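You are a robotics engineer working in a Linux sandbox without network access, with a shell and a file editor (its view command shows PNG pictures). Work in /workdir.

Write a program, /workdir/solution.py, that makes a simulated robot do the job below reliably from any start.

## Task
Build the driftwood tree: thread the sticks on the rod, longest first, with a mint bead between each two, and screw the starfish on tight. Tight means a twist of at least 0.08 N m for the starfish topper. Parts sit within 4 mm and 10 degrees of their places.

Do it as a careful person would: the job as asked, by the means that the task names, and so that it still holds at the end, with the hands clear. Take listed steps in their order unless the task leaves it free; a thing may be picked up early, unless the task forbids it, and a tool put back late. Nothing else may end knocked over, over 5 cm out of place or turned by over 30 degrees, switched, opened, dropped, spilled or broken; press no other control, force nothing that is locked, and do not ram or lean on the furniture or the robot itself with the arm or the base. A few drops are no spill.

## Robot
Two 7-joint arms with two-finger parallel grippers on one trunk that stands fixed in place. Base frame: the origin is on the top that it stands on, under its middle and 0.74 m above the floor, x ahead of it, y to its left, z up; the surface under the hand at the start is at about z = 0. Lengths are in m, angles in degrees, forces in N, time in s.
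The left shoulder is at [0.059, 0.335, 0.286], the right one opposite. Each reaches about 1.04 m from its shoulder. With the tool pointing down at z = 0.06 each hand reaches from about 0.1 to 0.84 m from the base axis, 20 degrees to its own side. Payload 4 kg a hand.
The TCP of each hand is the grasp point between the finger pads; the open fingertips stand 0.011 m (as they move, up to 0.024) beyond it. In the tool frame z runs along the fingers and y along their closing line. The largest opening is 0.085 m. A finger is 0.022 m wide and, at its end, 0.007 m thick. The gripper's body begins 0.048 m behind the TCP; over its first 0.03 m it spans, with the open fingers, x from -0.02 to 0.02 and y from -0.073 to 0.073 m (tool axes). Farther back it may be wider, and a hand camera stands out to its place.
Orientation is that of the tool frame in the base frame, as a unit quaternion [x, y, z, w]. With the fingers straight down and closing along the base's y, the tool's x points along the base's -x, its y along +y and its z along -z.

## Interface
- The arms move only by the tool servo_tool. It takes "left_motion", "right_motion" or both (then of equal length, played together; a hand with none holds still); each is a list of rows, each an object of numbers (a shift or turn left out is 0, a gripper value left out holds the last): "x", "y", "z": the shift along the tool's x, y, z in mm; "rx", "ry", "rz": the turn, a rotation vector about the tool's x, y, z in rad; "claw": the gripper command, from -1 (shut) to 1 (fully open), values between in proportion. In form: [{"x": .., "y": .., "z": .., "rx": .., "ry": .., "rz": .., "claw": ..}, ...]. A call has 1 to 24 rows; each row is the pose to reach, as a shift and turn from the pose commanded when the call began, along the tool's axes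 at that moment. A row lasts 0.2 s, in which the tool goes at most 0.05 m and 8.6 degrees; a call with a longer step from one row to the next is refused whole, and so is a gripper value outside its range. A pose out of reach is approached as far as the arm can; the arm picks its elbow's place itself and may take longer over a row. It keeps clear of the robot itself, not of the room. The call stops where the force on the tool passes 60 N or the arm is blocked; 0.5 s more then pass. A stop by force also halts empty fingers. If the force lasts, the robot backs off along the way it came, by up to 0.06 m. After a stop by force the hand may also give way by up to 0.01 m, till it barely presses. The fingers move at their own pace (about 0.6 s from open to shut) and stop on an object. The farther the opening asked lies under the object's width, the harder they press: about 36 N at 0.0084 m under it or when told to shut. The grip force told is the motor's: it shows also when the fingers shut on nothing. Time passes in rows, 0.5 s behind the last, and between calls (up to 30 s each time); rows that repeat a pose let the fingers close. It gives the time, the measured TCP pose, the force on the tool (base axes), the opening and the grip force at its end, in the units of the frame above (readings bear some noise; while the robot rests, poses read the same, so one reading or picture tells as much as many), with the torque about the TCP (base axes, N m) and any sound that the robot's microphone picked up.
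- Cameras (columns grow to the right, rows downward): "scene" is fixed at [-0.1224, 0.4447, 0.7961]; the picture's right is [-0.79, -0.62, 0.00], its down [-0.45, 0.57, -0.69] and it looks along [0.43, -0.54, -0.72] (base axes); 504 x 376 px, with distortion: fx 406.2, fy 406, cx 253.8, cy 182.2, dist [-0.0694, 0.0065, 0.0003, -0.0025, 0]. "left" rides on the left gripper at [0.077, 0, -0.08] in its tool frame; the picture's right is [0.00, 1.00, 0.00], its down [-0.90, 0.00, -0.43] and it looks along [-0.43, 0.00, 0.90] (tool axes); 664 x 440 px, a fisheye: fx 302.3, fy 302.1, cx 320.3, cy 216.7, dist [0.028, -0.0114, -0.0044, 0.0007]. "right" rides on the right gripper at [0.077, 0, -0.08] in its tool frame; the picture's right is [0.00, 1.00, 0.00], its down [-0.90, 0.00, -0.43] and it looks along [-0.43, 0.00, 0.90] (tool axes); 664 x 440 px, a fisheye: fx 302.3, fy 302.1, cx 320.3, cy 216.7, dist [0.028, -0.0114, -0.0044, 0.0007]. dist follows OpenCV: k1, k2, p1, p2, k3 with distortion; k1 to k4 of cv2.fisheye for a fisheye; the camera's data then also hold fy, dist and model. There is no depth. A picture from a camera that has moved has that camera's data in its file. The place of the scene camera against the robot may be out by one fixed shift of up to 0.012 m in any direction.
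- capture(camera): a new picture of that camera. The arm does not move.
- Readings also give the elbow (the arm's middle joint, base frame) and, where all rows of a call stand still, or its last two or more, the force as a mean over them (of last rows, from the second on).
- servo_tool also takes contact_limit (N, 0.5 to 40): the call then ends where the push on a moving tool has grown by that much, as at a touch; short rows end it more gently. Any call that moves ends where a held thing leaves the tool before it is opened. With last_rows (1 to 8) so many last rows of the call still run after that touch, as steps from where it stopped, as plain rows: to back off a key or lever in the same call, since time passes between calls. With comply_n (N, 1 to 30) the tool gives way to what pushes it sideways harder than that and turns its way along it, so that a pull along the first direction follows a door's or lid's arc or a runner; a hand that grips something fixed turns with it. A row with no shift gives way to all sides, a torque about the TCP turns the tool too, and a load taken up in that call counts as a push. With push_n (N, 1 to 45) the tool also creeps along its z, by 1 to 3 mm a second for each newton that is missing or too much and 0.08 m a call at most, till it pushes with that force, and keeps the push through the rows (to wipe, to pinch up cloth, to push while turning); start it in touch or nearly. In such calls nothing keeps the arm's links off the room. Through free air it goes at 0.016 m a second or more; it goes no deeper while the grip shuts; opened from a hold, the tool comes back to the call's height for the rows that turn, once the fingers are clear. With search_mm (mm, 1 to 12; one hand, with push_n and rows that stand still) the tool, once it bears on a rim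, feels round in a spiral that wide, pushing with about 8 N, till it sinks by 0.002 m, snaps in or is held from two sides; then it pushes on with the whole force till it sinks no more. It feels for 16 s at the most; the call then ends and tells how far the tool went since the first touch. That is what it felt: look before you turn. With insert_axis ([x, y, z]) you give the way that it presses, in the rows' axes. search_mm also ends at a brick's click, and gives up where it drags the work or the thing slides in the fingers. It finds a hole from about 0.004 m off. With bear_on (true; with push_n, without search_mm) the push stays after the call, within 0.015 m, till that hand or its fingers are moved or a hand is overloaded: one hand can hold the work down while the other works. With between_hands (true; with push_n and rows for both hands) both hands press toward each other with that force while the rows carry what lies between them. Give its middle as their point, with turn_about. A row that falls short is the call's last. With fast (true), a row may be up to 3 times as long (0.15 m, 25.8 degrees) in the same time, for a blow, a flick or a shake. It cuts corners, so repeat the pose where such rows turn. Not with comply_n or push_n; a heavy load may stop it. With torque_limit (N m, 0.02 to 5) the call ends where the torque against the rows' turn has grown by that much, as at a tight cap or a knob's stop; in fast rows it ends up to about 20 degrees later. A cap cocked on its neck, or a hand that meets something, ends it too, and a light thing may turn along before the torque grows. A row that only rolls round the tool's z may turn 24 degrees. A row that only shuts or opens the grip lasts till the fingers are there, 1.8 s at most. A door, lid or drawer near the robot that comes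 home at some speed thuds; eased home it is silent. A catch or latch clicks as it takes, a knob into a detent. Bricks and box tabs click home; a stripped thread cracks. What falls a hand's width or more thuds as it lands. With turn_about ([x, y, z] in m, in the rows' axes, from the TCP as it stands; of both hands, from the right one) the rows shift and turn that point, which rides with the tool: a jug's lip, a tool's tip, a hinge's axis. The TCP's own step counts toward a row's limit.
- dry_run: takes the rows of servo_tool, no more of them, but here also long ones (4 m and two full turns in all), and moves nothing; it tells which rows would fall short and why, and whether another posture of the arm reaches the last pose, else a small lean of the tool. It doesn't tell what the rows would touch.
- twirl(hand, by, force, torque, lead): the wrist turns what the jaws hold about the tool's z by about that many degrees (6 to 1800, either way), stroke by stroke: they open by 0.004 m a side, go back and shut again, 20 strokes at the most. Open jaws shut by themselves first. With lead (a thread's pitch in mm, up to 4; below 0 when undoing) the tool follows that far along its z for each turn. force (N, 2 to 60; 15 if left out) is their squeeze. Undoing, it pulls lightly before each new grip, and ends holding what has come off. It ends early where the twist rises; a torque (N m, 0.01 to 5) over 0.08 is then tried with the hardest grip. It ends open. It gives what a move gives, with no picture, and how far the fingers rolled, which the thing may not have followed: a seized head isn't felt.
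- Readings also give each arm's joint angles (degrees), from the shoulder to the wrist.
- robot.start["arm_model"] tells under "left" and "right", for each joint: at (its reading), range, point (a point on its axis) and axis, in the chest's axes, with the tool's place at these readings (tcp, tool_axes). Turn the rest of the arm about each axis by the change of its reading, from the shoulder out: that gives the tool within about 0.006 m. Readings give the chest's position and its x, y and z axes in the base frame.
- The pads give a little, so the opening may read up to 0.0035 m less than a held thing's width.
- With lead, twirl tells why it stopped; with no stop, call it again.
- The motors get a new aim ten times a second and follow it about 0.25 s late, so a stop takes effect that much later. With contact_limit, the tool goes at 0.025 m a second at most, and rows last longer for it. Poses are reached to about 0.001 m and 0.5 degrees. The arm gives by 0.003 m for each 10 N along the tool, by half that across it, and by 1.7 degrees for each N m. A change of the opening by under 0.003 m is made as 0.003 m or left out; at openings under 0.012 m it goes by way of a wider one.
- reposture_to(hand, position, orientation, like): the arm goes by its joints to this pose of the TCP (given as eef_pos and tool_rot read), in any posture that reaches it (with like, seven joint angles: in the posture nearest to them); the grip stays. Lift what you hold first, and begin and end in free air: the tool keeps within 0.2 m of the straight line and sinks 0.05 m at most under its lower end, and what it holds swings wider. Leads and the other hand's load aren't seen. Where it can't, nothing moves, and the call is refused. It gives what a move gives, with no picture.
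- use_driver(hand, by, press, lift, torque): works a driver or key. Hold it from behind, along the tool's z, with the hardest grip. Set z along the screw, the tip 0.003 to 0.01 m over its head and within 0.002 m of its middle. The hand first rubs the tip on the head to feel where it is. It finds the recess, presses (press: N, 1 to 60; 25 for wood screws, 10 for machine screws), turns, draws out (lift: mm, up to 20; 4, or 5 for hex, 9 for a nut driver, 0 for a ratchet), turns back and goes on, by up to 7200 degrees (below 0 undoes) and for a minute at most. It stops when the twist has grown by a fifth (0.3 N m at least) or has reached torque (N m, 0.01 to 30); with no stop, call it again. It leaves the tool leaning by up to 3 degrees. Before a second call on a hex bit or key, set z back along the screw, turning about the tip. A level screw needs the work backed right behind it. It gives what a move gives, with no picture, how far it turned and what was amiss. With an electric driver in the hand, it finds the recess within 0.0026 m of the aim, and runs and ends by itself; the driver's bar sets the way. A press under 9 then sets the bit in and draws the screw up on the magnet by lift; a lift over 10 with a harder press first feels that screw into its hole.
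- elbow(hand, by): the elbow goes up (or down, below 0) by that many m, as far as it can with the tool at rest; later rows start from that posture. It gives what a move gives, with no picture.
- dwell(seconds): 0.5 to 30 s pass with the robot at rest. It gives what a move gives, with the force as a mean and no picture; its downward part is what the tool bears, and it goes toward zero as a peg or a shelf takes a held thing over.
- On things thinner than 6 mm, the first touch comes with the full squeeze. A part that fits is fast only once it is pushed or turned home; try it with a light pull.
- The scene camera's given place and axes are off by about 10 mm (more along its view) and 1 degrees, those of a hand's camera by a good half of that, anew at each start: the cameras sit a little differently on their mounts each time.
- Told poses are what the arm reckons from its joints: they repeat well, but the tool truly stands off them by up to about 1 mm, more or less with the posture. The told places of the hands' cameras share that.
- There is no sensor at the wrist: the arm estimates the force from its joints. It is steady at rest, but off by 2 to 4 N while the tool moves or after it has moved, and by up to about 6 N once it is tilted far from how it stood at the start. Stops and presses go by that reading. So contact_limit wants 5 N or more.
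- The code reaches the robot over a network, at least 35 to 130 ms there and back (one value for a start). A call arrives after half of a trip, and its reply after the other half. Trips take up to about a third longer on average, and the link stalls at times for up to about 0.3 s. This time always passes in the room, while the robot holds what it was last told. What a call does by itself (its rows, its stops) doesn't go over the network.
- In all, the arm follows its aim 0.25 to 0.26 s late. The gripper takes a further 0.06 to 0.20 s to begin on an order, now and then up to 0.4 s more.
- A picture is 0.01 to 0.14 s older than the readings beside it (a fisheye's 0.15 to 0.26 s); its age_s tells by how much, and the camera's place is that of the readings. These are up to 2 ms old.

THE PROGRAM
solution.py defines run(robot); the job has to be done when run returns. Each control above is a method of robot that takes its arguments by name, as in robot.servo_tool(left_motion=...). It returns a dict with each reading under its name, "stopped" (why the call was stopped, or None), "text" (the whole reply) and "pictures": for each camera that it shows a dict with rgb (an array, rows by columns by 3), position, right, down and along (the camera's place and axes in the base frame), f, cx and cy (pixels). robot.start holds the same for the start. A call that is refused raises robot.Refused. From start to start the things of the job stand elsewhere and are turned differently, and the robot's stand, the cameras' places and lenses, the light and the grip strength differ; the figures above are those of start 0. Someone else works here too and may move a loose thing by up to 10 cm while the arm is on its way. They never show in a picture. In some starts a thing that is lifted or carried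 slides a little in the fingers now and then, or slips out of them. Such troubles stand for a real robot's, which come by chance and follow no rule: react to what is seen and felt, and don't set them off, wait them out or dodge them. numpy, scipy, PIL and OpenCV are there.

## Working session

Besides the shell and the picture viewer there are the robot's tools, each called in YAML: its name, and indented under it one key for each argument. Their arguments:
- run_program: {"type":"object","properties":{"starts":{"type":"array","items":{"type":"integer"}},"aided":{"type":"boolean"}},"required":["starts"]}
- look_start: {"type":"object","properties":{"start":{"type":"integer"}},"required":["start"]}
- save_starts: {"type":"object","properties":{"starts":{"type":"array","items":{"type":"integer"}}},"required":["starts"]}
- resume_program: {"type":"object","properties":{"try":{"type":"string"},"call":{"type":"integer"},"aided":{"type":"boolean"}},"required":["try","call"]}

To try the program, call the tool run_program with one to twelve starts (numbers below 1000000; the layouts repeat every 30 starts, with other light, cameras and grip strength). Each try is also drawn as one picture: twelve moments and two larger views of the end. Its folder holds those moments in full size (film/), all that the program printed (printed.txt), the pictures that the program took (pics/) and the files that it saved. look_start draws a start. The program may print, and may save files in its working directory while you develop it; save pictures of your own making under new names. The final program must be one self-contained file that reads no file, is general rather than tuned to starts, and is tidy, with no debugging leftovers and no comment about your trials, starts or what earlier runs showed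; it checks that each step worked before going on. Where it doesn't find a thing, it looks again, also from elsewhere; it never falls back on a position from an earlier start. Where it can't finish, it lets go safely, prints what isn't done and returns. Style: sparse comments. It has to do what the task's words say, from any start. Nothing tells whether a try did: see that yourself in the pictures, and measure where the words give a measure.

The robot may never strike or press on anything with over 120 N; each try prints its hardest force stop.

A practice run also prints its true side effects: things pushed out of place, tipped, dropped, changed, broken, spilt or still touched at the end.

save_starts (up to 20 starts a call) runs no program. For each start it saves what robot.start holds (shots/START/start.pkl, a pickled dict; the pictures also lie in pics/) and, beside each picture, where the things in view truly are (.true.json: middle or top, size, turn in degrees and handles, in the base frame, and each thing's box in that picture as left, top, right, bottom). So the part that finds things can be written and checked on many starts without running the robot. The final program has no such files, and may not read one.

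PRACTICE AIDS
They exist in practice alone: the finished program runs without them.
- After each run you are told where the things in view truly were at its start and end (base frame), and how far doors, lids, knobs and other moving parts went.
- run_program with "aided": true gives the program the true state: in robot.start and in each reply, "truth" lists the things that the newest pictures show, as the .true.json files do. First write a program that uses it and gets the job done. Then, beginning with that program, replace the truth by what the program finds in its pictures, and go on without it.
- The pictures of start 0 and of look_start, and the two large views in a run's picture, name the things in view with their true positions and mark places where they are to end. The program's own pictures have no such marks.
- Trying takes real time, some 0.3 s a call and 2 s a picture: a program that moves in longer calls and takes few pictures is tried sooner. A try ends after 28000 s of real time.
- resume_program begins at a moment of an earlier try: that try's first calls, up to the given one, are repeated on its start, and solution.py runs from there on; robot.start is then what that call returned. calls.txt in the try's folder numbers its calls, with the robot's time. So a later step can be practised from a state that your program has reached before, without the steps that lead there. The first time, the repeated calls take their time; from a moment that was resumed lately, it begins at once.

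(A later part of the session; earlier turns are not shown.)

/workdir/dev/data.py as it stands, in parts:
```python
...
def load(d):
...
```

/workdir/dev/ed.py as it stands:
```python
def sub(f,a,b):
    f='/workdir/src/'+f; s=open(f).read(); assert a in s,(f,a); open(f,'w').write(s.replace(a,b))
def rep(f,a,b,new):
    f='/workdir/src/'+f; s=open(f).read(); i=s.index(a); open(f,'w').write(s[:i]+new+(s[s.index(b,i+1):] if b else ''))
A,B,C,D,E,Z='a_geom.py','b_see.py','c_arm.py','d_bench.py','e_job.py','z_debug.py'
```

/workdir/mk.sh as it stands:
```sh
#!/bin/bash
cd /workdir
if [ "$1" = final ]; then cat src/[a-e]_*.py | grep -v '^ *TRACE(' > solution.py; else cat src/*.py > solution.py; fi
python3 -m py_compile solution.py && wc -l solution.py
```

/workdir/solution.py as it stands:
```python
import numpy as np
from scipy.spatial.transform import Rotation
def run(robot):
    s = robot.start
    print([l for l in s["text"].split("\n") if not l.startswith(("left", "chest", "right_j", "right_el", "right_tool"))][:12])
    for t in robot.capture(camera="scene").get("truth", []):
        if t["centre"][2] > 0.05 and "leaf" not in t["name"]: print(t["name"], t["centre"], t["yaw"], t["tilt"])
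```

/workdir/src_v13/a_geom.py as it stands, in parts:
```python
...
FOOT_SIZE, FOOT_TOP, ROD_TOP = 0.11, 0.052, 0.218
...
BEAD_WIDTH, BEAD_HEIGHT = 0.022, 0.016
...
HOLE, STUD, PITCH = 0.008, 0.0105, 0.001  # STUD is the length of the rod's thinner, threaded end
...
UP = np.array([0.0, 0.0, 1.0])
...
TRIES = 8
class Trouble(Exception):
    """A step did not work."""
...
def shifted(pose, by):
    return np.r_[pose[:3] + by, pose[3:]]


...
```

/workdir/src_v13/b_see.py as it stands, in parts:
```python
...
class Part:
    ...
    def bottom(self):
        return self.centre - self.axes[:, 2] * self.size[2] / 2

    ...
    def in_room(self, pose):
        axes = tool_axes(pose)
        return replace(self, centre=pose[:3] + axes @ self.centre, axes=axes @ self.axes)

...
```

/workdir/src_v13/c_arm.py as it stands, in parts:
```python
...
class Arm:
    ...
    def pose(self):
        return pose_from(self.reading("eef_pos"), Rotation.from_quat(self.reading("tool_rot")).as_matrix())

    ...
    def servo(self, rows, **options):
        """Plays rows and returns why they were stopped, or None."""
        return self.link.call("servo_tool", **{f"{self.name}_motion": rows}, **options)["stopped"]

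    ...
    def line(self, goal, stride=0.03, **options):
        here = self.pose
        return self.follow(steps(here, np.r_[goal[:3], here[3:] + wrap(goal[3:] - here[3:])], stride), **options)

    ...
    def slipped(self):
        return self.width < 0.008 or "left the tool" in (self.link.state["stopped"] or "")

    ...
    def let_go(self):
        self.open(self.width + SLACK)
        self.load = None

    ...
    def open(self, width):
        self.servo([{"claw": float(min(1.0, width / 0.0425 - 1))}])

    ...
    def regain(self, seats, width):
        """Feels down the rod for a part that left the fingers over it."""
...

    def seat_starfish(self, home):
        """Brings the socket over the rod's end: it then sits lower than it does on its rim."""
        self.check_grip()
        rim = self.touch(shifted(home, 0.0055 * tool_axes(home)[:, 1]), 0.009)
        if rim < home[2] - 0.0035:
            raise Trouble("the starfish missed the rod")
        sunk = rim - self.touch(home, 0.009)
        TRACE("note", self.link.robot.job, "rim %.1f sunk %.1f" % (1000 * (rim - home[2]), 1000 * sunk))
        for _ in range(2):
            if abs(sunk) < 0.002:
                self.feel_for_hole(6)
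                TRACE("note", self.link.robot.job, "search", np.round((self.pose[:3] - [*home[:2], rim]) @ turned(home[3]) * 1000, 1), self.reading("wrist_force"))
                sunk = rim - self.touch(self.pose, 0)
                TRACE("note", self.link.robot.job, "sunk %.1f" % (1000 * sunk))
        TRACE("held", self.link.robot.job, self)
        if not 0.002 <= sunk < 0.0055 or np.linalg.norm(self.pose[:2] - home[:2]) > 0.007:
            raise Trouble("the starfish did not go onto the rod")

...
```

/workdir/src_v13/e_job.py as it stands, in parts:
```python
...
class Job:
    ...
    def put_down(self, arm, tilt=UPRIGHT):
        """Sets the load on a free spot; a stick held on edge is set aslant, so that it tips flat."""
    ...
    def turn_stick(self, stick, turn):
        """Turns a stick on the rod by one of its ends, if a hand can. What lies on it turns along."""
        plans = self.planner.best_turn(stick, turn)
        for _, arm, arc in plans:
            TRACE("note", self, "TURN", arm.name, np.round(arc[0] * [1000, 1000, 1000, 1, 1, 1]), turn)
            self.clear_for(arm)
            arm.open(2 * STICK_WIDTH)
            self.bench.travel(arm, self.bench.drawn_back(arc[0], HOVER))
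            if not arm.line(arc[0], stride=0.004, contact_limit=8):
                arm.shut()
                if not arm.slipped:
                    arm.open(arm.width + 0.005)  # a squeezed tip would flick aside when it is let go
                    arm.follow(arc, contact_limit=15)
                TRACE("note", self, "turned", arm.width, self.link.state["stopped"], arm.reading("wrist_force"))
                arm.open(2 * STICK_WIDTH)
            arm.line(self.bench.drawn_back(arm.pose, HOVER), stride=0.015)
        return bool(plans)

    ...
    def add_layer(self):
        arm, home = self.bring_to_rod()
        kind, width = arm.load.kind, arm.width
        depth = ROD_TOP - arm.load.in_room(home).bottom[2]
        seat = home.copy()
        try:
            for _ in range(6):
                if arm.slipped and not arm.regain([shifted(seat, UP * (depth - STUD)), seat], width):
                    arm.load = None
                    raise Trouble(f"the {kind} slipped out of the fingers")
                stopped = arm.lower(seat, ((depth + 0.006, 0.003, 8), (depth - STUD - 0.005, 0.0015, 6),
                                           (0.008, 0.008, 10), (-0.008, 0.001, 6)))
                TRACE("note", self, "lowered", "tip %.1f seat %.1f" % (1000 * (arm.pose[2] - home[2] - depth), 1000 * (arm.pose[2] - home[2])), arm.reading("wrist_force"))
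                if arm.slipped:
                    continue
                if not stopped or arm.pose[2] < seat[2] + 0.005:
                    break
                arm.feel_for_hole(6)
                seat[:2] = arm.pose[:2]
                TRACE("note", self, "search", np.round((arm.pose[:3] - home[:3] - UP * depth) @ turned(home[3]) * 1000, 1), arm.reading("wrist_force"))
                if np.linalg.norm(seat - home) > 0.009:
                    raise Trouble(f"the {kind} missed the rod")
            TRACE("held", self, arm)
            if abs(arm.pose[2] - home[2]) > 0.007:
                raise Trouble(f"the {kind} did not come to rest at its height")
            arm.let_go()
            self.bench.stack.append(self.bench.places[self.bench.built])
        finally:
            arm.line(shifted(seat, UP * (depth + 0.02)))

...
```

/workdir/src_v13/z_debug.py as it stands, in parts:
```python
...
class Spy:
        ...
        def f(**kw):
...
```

```bash
cd /workdir/dev && cat > /tmp/e.py <<'EOF'
from ed import *
sub(E,'''        kind, width = arm.load.kind, arm.width
        depth = ROD_TOP - arm.load.in_room(home).bottom[2]
        seat = home.copy()
        try:
            for _ in range(6):
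                if arm.slipped and not arm.regain([shifted(seat, UP * (depth - STUD)), seat], width):
                    arm.load = None
                    raise Trouble(f"the {kind} slipped out of the fingers")
''','''        kind, width = arm.load.kind, arm.load.size[1]
        depth = ROD_TOP - arm.load.in_room(home).bottom[2]
        seat, slid = home.copy(), False
        try:
            for _ in range(TRIES):
                if (slid or arm.slipped) and not arm.regain([shifted(seat, UP * (depth - STUD)), seat], width):
                    arm.let_go()
                    raise Trouble(f"the {kind} slipped out of the fingers")
''')
sub(E,'''                if arm.slipped:
                    continue
                if not stopped or arm.pose[2] < seat[2] + 0.005:
                    break
''','''                early = arm.pose[2] - seat[2]
                slid = 0.005 < early < min(depth - STUD - 0.004, BEAD_HEIGHT - 0.003)
                if slid or arm.slipped:
                    continue
                if not stopped or early <= 0.005:
                    break
''')
sub(E,'''            if abs(arm.pose[2] - home[2]) > 0.007:''','''            if arm.slipped or abs(arm.pose[2] - home[2]) > 0.007:''')
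sub(E,'''            arm.line(shifted(seat, UP * (depth + 0.02)))''','''            arm.leave_rod(shifted(seat, UP * (depth + 0.02)))''')
sub(E,'''                if not arm.slipped:
                    self.put_down(arm)
            arm.load = None
''','''                if arm.slipped:
                    arm.let_go()
                else:
                    self.put_down(arm)
''')
sub(C,'''        return self.width < 0.008 or''','''        return self.width < HOLE + 0.002 or''')
sub(C,'''    def seat_starfish(self, home):''','''    def leave_rod(self, pose):
        """Goes up to a pose. Fingers that have lost their load are opened, or they would take the rod along."""
        if self.load is not None and (self.slipped or self.line(pose, stride=0.005, contact_limit=12)):
            self.let_go()
        self.line(pose)

    def seat_starfish(self, home):''')
EOF
PYTHONPATH=. python3 /tmp/e.py && cd .. && ./mk.sh && cat >> solution.py <<'EOF'

def FAKE(job):
    slides = {1: 0.006, 3: 0.0075, 4: 0.0055, 9: 0.007, 10: 0.0055}
    drops = {5: 1, 6: 1}
    for arm in job.arms:
        def shut(arm=arm, real=arm.shut):
            names = [f.name for f in traceback.extract_stack()]
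            if job.bench.built in slides and "pick" in names and "shift" not in names:
                s = slides.pop(job.bench.built)
                print("FAKE slide", s)
                arm.line(shifted(arm.pose, UP * s))
            real()
        arm.shut = shut
        def lower(pose, stages, arm=arm, real=arm.lower):
            if job.bench.built in drops and len(stages) == 4:
                del drops[job.bench.built]
                if real(pose, stages[:2]):
                    drops[job.bench.built] = 1
                    return True
                arm.line(shifted(arm.pose, -0.02 * UP), 0.005, contact_limit=8)
                arm.open(0.04); arm.servo([{}] * 2); arm.shut()
                print("FAKE drop; rod width", arm.width)
                return True
            return real(pose, stages)
        arm.lower = lower
EOF
python3 -m py_compile solution.py
```

```text
1829 solution.py
```

run_program:
  starts: [346,337,342]
  aided: true

```text
start 346: the program ran to its end; ended at 1046 s after 529 calls; force stops 0; side effects: none; picture: runs/072_start346/film.png
truly, at the start (base frame, m): driftwood stick middle [0.243, 0.295, 0.019], turned -88.0 degrees; mint barrel bead middle [0.316, -0.115, 0.02], turned -31.0 degrees; driftwood stick middle [0.187, -0.135, 0.019], turned -92.0 degrees; mint barrel bead middle [0.308, -0.16, 0.02], turned -90.0 degrees; driftwood stick middle [0.359, 0.285, 0.019], turned -93.0 degrees; mint barrel bead middle [0.308, -0.215, 0.02], turned -90.0 degrees; driftwood stick middle [0.183, 0.28, 0.019], turned -87.0 degrees; mint barrel bead middle [0.363, -0.13, 0.02], turned -90.0 degrees; driftwood stick middle [0.248, -0.155, 0.019], turned -86.0 degrees; mint barrel bead middle [0.363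, -0.19, 0.02], turned -90.0 degrees; driftwood stick middle [0.301, 0.23, 0.019], turned -93.0 degrees; starfish topper middle [0.376, 0.118, 0.044], turned -134.0 degrees; driftwood tree leaflet middle [0.522, 0.036, 0.133], turned -91.0 degrees; slate tree foot middle [0.268, 0.08, 0.115], turned -90.0 degrees; driftwood project board middle [0.268, 0.08, 0.011], turned -90.0 degrees
truly, at the end (base frame, m): driftwood stick middle [0.268, 0.079, 0.059], turned -83.0 degrees; mint barrel bead middle [0.269, 0.08, 0.16], turned -31.0 degrees; driftwood stick middle [0.268, 0.08, 0.087], turned -115.0 degrees; driftwood stick middle [0.267, 0.079, 0.116], turned 109.0 degrees; driftwood stick middle [0.269, 0.08, 0.145], turned -101.0 degrees; driftwood stick middle [0.269, 0.079, 0.174], turned -65.0 degrees; driftwood stick middle [0.268, 0.08, 0.203], turned -97.0 degrees; starfish topper middle [0.268, 0.08, 0.242], turned -89.0 degrees
  #523 stroke last 19.376748938560468 None 0.71 [(0.242, -88.0)]
The tree is built and the starfish is tight.

start 337: the program ran to its end; ended at 977 s after 480 calls; force stops 0; side effects: none; picture: runs/072_start337/film.png
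truly, at the start (base frame, m): driftwood stick middle [0.243, 0.245, 0.019], turned -88.0 degrees; mint barrel bead middle [0.308, -0.155, 0.02], turned -90.0 degrees; driftwood stick middle [0.187, -0.185, 0.019], turned -92.0 degrees; mint barrel bead middle [0.308, -0.21, 0.02], turned -90.0 degrees; driftwood stick middle [0.367, 0.213, 0.019], turned -75.0 degrees; mint barrel bead middle [0.308, -0.265, 0.02], turned -90.0 degrees; driftwood stick middle [0.183, 0.23, 0.019], turned -87.0 degrees; mint barrel bead middle [0.363, -0.18, 0.02], turned -90.0 degrees; driftwood stick middle [0.256, -0.191, 0.019], turned 79.0 degrees; mint barrel bead middle [0.363, -0.24, 0.02], turned -90.0 degrees; driftwood stick middle [0.301, 0.18, 0.019], turned -93.0 degrees; starfish topper middle [0.36, -0.089, 0.044], turned -36.0 degrees; driftwood tree leaflet middle [0.526, 0.044, 0.133], turned -87.0 degrees; slate tree foot middle [0.268, 0.03, 0.115], turned -90.0 degrees; driftwood project board middle [0.268, 0.03, 0.011], turned -90.0 degrees
truly, at the end (base frame, m): driftwood stick middle [0.268, 0.031, 0.059], turned -84.0 degrees; driftwood stick middle [0.269, 0.03, 0.087], turned 64.0 degrees; driftwood stick middle [0.27, 0.031, 0.116], turned -71.0 degrees; driftwood stick middle [0.269, 0.031, 0.145], turned -102.0 degrees; driftwood stick middle [0.269, 0.031, 0.174], turned 114.0 degrees; driftwood stick middle [0.269, 0.031, 0.203], turned -97.0 degrees; starfish topper middle [0.269, 0.031, 0.242], turned 91.0 degrees
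  #472 stroke 2069 1 [ 268.7   30.3  243.1 -104.2    0.1   -0.1] [-1.3  2.  -0.4] -0.33 6.7 [(0.242, 91.0)]
The tree is built and the starfish is tight.

start 342: the program ran to its end; ended at 1057 s after 563 calls; force stops 0; side effects: none; picture: runs/072_start342/film.png
truly, at the start (base frame, m): driftwood stick middle [0.343, 0.145, 0.019], turned -88.0 degrees; mint barrel bead middle [0.408, -0.255, 0.02], turned -90.0 degrees; driftwood stick middle [0.287, -0.285, 0.019], turned -92.0 degrees; mint barrel bead middle [0.42, -0.317, 0.02], turned 28.0 degrees; driftwood stick middle [0.459, 0.135, 0.019], turned -93.0 degrees; mint barrel bead middle [0.408, -0.365, 0.02], turned -90.0 degrees; driftwood stick middle [0.283, 0.13, 0.019], turned -87.0 degrees; mint barrel bead middle [0.463, -0.28, 0.02], turned -90.0 degrees; driftwood stick middle [0.348, -0.305, 0.019], turned -86.0 degrees; mint barrel bead middle [0.472, -0.334, 0.02], turned -36.0 degrees; driftwood stick middle [0.401, 0.08, 0.019], turned -93.0 degrees; starfish topper middle [0.46, -0.183, 0.044], turned -3.0 degrees; driftwood tree leaflet middle [0.623, -0.033, 0.133], turned -92.0 degrees; slate tree foot middle [0.368, -0.07, 0.115], turned -90.0 degrees; driftwood project board middle [0.368, -0.07, 0.011], turned -90.0 degrees
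truly, at the end (base frame, m): driftwood stick middle [0.369, -0.07, 0.059], turned -82.0 degrees; driftwood stick middle [0.368, -0.07, 0.087], turned -115.0 degrees; driftwood stick middle [0.369, -0.07, 0.116], turned -72.0 degrees; driftwood stick middle [0.368, -0.071, 0.145], turned 79.0 degrees; mint barrel bead middle [0.368, -0.071, 0.189], turned -91.0 degrees; driftwood stick middle [0.368, -0.07, 0.174], turned -63.0 degrees; driftwood stick middle [0.369, -0.07, 0.203], turned -98.0 degrees; starfish topper middle [0.368, -0.07, 0.242], turned 93.0 degrees
  #558 stroke last 18.060835696963295 None 0.49 [(0.242, 93.0)]
The tree is built and the starfish is tight.
```

```bash
cd /workdir; for s in 346 337 342; do echo == $s; grep -E "FAKE|lowered|TROUBLE|PLAN|search" runs/072_start$s/out.txt | cut -c1-90 | sed 's/^ *//' | tr '\n' ';' ; echo; done
```

```text
== 346
#43 PLAN 0 stick left [93. 36. 98.] 75.7;#62 lowered tip -166.4 seat -0.4 [ 0.1 -1.9  2.2];#64 PLAN 1 bead right [120.  36. 120.] 135.2;FAKE slide 0.006;#80 TROUBLE the bead slipped out of the fingers;#109 PLAN 1 bead right [120.  36. 120.] 199.4;#127 lowered tip -14.2 seat 138.8 [-0.2  1.5  0.7];#128 search [  1.4   0.1 -89.8] [0.4 1.9 0.2];#130 lowered tip -155.9 seat -2.9 [1.4 1.7 0.3];#132 PLAN 2 stick left [89. 36. 66.] 264.4;#159 lowered tip -135.8 seat 1.2 [ 1.3 -2.3  2.8];#161 PLAN 3 bead right [90. 36. 90.] 318.6;FAKE slide 0.0075;#183 lowered tip -5.8 seat 118.2 [-0.3  1.4  0.3];#184 search [ -1.2   0.8 -82.3] [-0.7  1.3  0.3];#186 lowered tip -116.1 seat 7.9 [0.6 2.1 0.3];#190 lowered tip -124.5 seat -0.5 [0.4 0.9 1.6];#192 PLAN 4 stick left [-92.  26. 110.] 380.6;FAKE slide 0.0055;#219 lowered tip -102.8 seat 5.2 [ 0.4 -0.9  3.9];#223 lowered tip -108.3 seat -0.3 [ 1.7 -1.6  2. ];#225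 PLAN 5 bead right [-105.   26.  165.] 436.9;#247 lowered tip -11.2 seat 83.8 [-1.   1.6  1.2];#248 search [ -0.6  -0.3 -89.6] [0.5 0.5 0.3];FAKE drop; rod width 0.0224;#252 lowered tip -95.7 seat -0.7 [0.8 1.2 0.3];#296 PLAN 6 stick left [-151.   26. -100.] 557.4;#317 lowered tip -10.6 seat 68.4 [-0.4 -0.8  3.4];#318 search [ -1.    0.7 -73.2] [ 0.9 -1.3  3.2];FAKE drop; rod width 0.0239;#322 lowered tip -79.2 seat -0.2 [-0.1 -1.5  3.2];#324 PLAN 7 bead right [150.  26. 150.] 619.7;#348 lowered tip -69.0 seat -3.0 [-2.3  3.4  2.4];#350 PLAN 8 stick right [-87.  12. -62.] 664.9;#368 lowered tip -50.6 seat -0.6 [-0.1  0.   2.2];#370 PLAN 9 bead right [135.  12. 135.] 698.9;FAKE slide 0.007;#390 lowered tip -30.5 seat 6.5 [0.  1.2 2.5];#394 lowered tip -36.4 seat 0.6 [0.  1.5 1.5];#396 PLAN 10 stick right [-94.  12. -96.] 740.4;FAKE slide 0.0055;#411 lowered tip -5.2 seat 15.8 [-0.7  1.1  1.2];#412 search [ -1.8  -1.2 -16.1] [-0.2  0.7  2.5];#413 lowered tip -16.1 seat 4.9 [0.  0.1 2.4];#444 PLAN 11 starfish left [-133.   -0.  163.] 810.3;#475 search [ 0.3  0.5 -2.7] [1.1 2.1 2.1];
== 337
#45 PLAN 0 stick left [93. 36. 98.] 68.1;#60 lowered tip -10.7 seat 155.3 [ 0.2 -0.9  2.4];#61 search [  0.4   1.9 -80.6] [ 0.9 -0.8  1.4];#63 lowered tip -166.0 seat -0.0 [-0.2 -0.7  1.3];#65 PLAN 1 bead right [150.  36. 150.] 130.7;FAKE slide 0.006;#84 lowered tip -3.8 seat 149.2 [ 1.1 -3.1  0.1];#85 search [ -1.9   1.2 -71.1] [ 0.3 -0.3  0.2];#87 lowered tip -146.4 seat 6.6 [2.1 0.  2. ];#91 lowered tip -152.8 seat 0.2 [0.  0.1 0.2];#93 PLAN 2 stick right [ -91.   36. -114.] 186.6;#102 TROUBLE the fingers met something beside the stick;#126 PLAN 2 stick left [  88.   36. -114.] 233.8;#148 lowered tip -10.9 seat 126.1 [-0.9 -1.4  1.6];#149 search [  1.   -1.2 -76.7] [-0.9 -1.4  0.8];#151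 lowered tip -136.8 seat 0.2 [ 0.1 -1.7  2.1];#153 PLAN 3 bead right [120.  36. 120.] 301.2;FAKE slide 0.0075;#175 lowered tip -4.1 seat 119.9 [-1.5  0.9  0.2];#176 search [ -1.1   0.9 -77.9] [-1.2  0.3  0.6];#178 lowered tip -117.4 seat 6.6 [-0.6  1.9  1.2];#182 lowered tip -124.3 seat -0.3 [-1.5  0.5  1.4];#184 PLAN 4 stick left [106.  26. 110.] 360.0;FAKE slide 0.0055;#206 lowered tip 5.1 seat 113.1 [ 0.5 -0.4  1.5];#207 search [ 0.6  0.3 -5.8] [-0.4 -1.3  1.4];#208 lowered tip -6.1 seat 101.9 [-1.1 -0.8  0.1];#209 search [  0.6   0.1 -78.7] [-3.6 -2.2  2.8];#211 lowered tip -102.8 seat 5.2 [-0.1 -0.5  2.3];#215 lowered tip -107.9 seat 0.1 [ 0.4 -1.9  1.5];#217 PLAN 5 bead right [135.  26. 135.] 421.4;FAKE drop; rod width 0.006;#241 lowered tip -35.4 seat 59.6 [-1.6  0.5  1. ];#246 lowered tip -95.2 seat -0.2 [-0.5  0.3  0.3];#248 PLAN 6 stick left [94. 26. 80.] 471.9;#270 lowered tip -10.3 seat 68.7 [ 0.9 -0.3  0.9];#271 search [  0.7   1.4 -79. ] [-0.4  0.2  7.3];FAKE drop; rod width 0.0239;#275 lowered tip -80.0 seat -1.0 [-0.7  0.   0.9];#277 PLAN 7 bead right [120.  26. 120.] 524.7;#297 lowered tip -11.0 seat 55.0 [-1.6  1.2  0.9];#298 search [ -1.    0.8 -66.4] [-1.1  1.3  0.9];#299 lowered tip -66.4 seat -0.4 [-1.3  1.1  0.6];#301 PLAN 8 stick right [-100.   12.  -62.] 572.8;#317 lowered tip 0.0 seat 50.0 [-2.9  1.6  0.3];#318 search [ -2.7  -1.3 -11. ] [-0.7  1.7  0.8];#319 lowered tip -11.0 seat 39.0 [-0.8  1.6  0.9];#320 search [ -1.3  -0.6 -51. ] [-0.6  1.1  1.8];#321 lowered tip -51.0 seat -1.0 [-0.6  1.5  1.6];#323 PLAN 9 bead right [135.  12. 135.] 617.3;FAKE slide 0.007;#341 lowered tip -3.8 seat 33.2 [-2.1  0.2 -1.9];#342 search [  1.2   0.6 -30.9] [ 0.8  0.9 -0.3];#343 lowered tip -31.0 seat 6.0 [-0.1  1.2  0.6];#347 lowered tip -37.0 seat -0.0 [-1.9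  1.4  0.1];#349 PLAN 10 stick right [-94.  12. -96.] 669.2;FAKE slide 0.0055;#365 lowered tip -5.0 seat 16.0 [-1.1  2.2  1.5];#366 search [ -1.6   0.3 -15.7] [-1.5  1.1  0.3];#367 lowered tip -15.7 seat 5.3 [-2.   1.1  0.5];#371 lowered tip -21.4 seat -0.4 [-2.2  2.   0.6];#396 PLAN 11 starfish right [144.  -0. 163.] 736.0;
== 342
#41 PLAN 0 stick left [-87.  36. -82.] 62.7;#57 lowered tip 2.7 seat 168.7 [-1.1  0.3  1.4];#58 search [  2.4  -0.  -73.9] [-1.4 -0.7 -0.5];#60 lowered tip -163.6 seat 2.4 [-2.5 -1.3 -1.1];#62 PLAN 1 bead right [90. 36. 90.] 122.8;FAKE slide 0.006;#83 TROUBLE the bead slipped out of the fingers;#108 PLAN 1 bead right [90. 36. 90.] 186.4;#125 lowered tip -13.5 seat 139.5 [ 0.7 -1.   0.7];#126 search [ -0.4   0.1 -93.2] [ 1.1 -0.7  0.5];#128 lowered tip -153.0 seat 0.0 [ 1.5 -1.1  1.4];#130 PLAN 2 stick right [ -91.   36. -114.] 246.4;#146 lowered tip -11.2 seat 125.8 [ 1.5 -1.2  2. ];#147 search [ -1.   -0.6 -84.2] [ 0.1 -0.8  0.3];#149 lowered tip -137.2 seat -0.2 [ 0.4 -1.3  0.6];#151 PLAN 3 bead right [120.  36. 120.] 295.6;FAKE slide 0.0075;#168 lowered tip -117.3 seat 6.7 [ 1.7 -1.2  2. ];#172 lowered tip -124.0 seat 0.0 [ 1.8 -1.7  0.7];#174 PLAN 4 stick left [-92.  40. -70.] 338.4;FAKE slide 0.0055;#199 lowered tip -102.7 seat 5.3 [-1.5 -1.2  0.1];#203 lowered tip -107.9 seat 0.1 [-0.4 -0.5  0.4];#205 PLAN 5 bead right [120.  26. 120.] 390.6;FAKE drop; rod width 0.0059;#231 lowered tip -35.7 seat 59.3 [-0.9 -1.8  1.6];#236 lowered tip -95.3 seat -0.3 [-0.1 -1.4  1.2];#238 PLAN 6 stick left [  93.   26. -100.] 444.6;#253 TROUBLE the stick slipped out of the fingers;#325 PLAN 6 stick left [-150.   26. -100.] 573.8;FAKE drop; rod width 0.0059;#348 lowered tip -35.3 seat 43.7 [-1.9 -2.3  2. ];#353 lowered tip -78.7 seat 0.3 [-0.4 -1.2  0.7];#355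 PLAN 7 bead right [90. 26. 90.] 628.4;#379 lowered tip -11.9 seat 54.1 [-0.2 -0.2  1.4];#380 search [  0.2  -0.1 -67.2] [-0.4 -1.6  1.1];#381 lowered tip -67.1 seat -1.1 [-0.6 -1.2  2.1];#383 PLAN 8 stick right [ 95.  26. 118.] 678.8;#399 lowered tip -50.6 seat -0.6 [-0.6 -0.8  2. ];#401 PLAN 9 bead right [-90.  12. -90.] 708.7;FAKE slide 0.007;#420 lowered tip -4.4 seat 32.6 [-1.1  0.  -0.1];#421 search [ -0.2  -0.6 -31.1] [-0.6  0.2  1.7];#422 lowered tip -31.3 seat 5.7 [-0.4 -0.2  1.4];#426 lowered tip -37.2 seat -0.2 [-0.1 -0.2  0.7];#428 PLAN 10 stick left [-94.  26. -96.] 754.7;FAKE slide 0.0055;#450 lowered tip -5.1 seat 15.9 [-2.  -1.6 -0.8];#451 search [ -1.7   1.  -16.1] [-1.4 -1.1  0.6];#452 lowered tip -16.2 seat 4.8 [-1.7 -2.2  1. ];#481 PLAN 11 starfish right [176.  -0. 163.] 829.5;
```

```bash
cd /workdir && grep -A8 "#93 PLAN" runs/072_start337/out.txt | cut -c1-220; python3 - <<'EOF'
import pickle
L=pickle.load(open('/workdir/runs/072_start337/log.pkl','rb'))
for l in L:
    if 96<=l['n']<=102: print(l['n'],l['call'],l.get('right_eef_pos'),l.get('right_wrist_force'),l.get('stopped'),[(t['centre'],t['yaw']) for t in l.get('truth',[]) if 'stick' in t['name'] and t['centre'][1]<-0.05])
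EOF
./mk.sh final; awk 'length>120' solution.py | wc -l; sed -n '/def add_layer/,/def top_off/p' solution.py
```

```text
  #93 PLAN 2 stick right [ -91.   36. -114.] 186.6
  #99 found: true-est [ 1.3 -1.1  0.5] yaw -1 tilt 0
  #102 TROUBLE the fingers met something beside the stick
Starting this step again, because the fingers met something beside the stick.
  #126 fan [0] true [-1]
  fit starfish [361.3 -88.5  44. ] [144.   0.   0.] True misfit 0.08
  #126 stock bea22(39,-184) bea22(40,-239) bea22(94,-269) bea22(39,-294) sta54(92,-118) sti65(33,150) sti90(-12,-219) sti115(-84,200) sti140(98,183) sti165(-90,-151)
  #126 PLAN 2 stick left [  88.   36. -114.] 233.8
  #137 found: true-est [-0.2  1.   0.5] yaw -2 tilt 0
96 servo_tool [0.1969, -0.1553, 0.2652] [-0.9, 1.9, -0.1] None [([0.187, -0.185, 0.019], -92.0), ([0.256, -0.191, 0.019], 79.0)]
97 reposture_to [0.1965, -0.1554, 0.2655] [-1.6, 1.6, 0.0] None [([0.187, -0.185, 0.019], -92.0), ([0.256, -0.191, 0.019], 79.0)]
98 servo_tool [0.189, -0.1742, 0.1081] [-0.5, 0.9, 0.2] None [([0.187, -0.185, 0.019], -92.0), ([0.256, -0.191, 0.019], 79.0)]
99 capture None None None [([0.187, -0.185, 0.019], -92.0), ([0.256, -0.191, 0.019], 79.0)]
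100 servo_tool [0.1897, -0.1752, 0.059] [0.3, 1.2, -0.6] None [([0.177, -0.123, 0.019], -94.0), ([0.256, -0.191, 0.019], 79.0)]
101 servo_tool [0.1898, -0.1738, 0.0492] [-0.9, 2.7, 2.0] stopped in row 4 (right hand): the force on the tool changed by as much as was asked; the commanded pose now lies on the row's line, as far along as the tool got [([0.177, -0.123, 0.018], -94.0), ([0.256, -0.191, 0.019], 79.0)]
102 servo_tool [0.1883, -0.1752, 0.109] [-0.5, 2.1, -0.9] None [([0.176, -0.123, 0.019], -94.0), ([0.256, -0.191, 0.019], 79.0)]
1718 solution.py
0
    def add_layer(self):
        arm, home = self.bring_to_rod()
        kind, width = arm.load.kind, arm.load.size[1]
        depth = ROD_TOP - arm.load.in_room(home).bottom[2]
        seat, slid = home.copy(), False
        try:
            for _ in range(TRIES):
                if (slid or arm.slipped) and not arm.regain([shifted(seat, UP * (depth - STUD)), seat], width):
                    arm.let_go()
                    raise Trouble(f"the {kind} slipped out of the fingers")
                stopped = arm.lower(seat, ((depth + 0.006, 0.003, 8), (depth - STUD - 0.005, 0.0015, 6),
                                           (0.008, 0.008, 10), (-0.008, 0.001, 6)))
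                early = arm.pose[2] - seat[2]
                slid = 0.005 < early < min(depth - STUD - 0.004, BEAD_HEIGHT - 0.003)
                if slid or arm.slipped:
                    continue
                if not stopped or early <= 0.005:
                    break
                arm.feel_for_hole(6)
                seat[:2] = arm.pose[:2]
                if np.linalg.norm(seat - home) > 0.009:
                    raise Trouble(f"the {kind} missed the rod")
            if arm.slipped or abs(arm.pose[2] - home[2]) > 0.007:
                raise Trouble(f"the {kind} did not come to rest at its height")
            arm.let_go()
            self.bench.stack.append(self.bench.places[self.bench.built])
        finally:
            arm.leave_rod(shifted(seat, UP * (depth + 0.02)))

    def top_off(self):
```

```bash
cd /workdir/dev && cat > /tmp/e.py <<'EOF'
from ed import *
sub(E,'''                slid = 0.005 < early''','''                # Below the stud, a slightly early stop means that the part has slid down in the fingers.
                slid = 0.005 < early''')
EOF
PYTHONPATH=. python3 /tmp/e.py && cd .. && ./mk.sh final && awk 'length>120' solution.py | wc -l && grep -c -E "TRACE|FAKE" solution.py; cp solution.py final_v7.py; cp -r src src_v14
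```

```text
1719 solution.py
0
0
```

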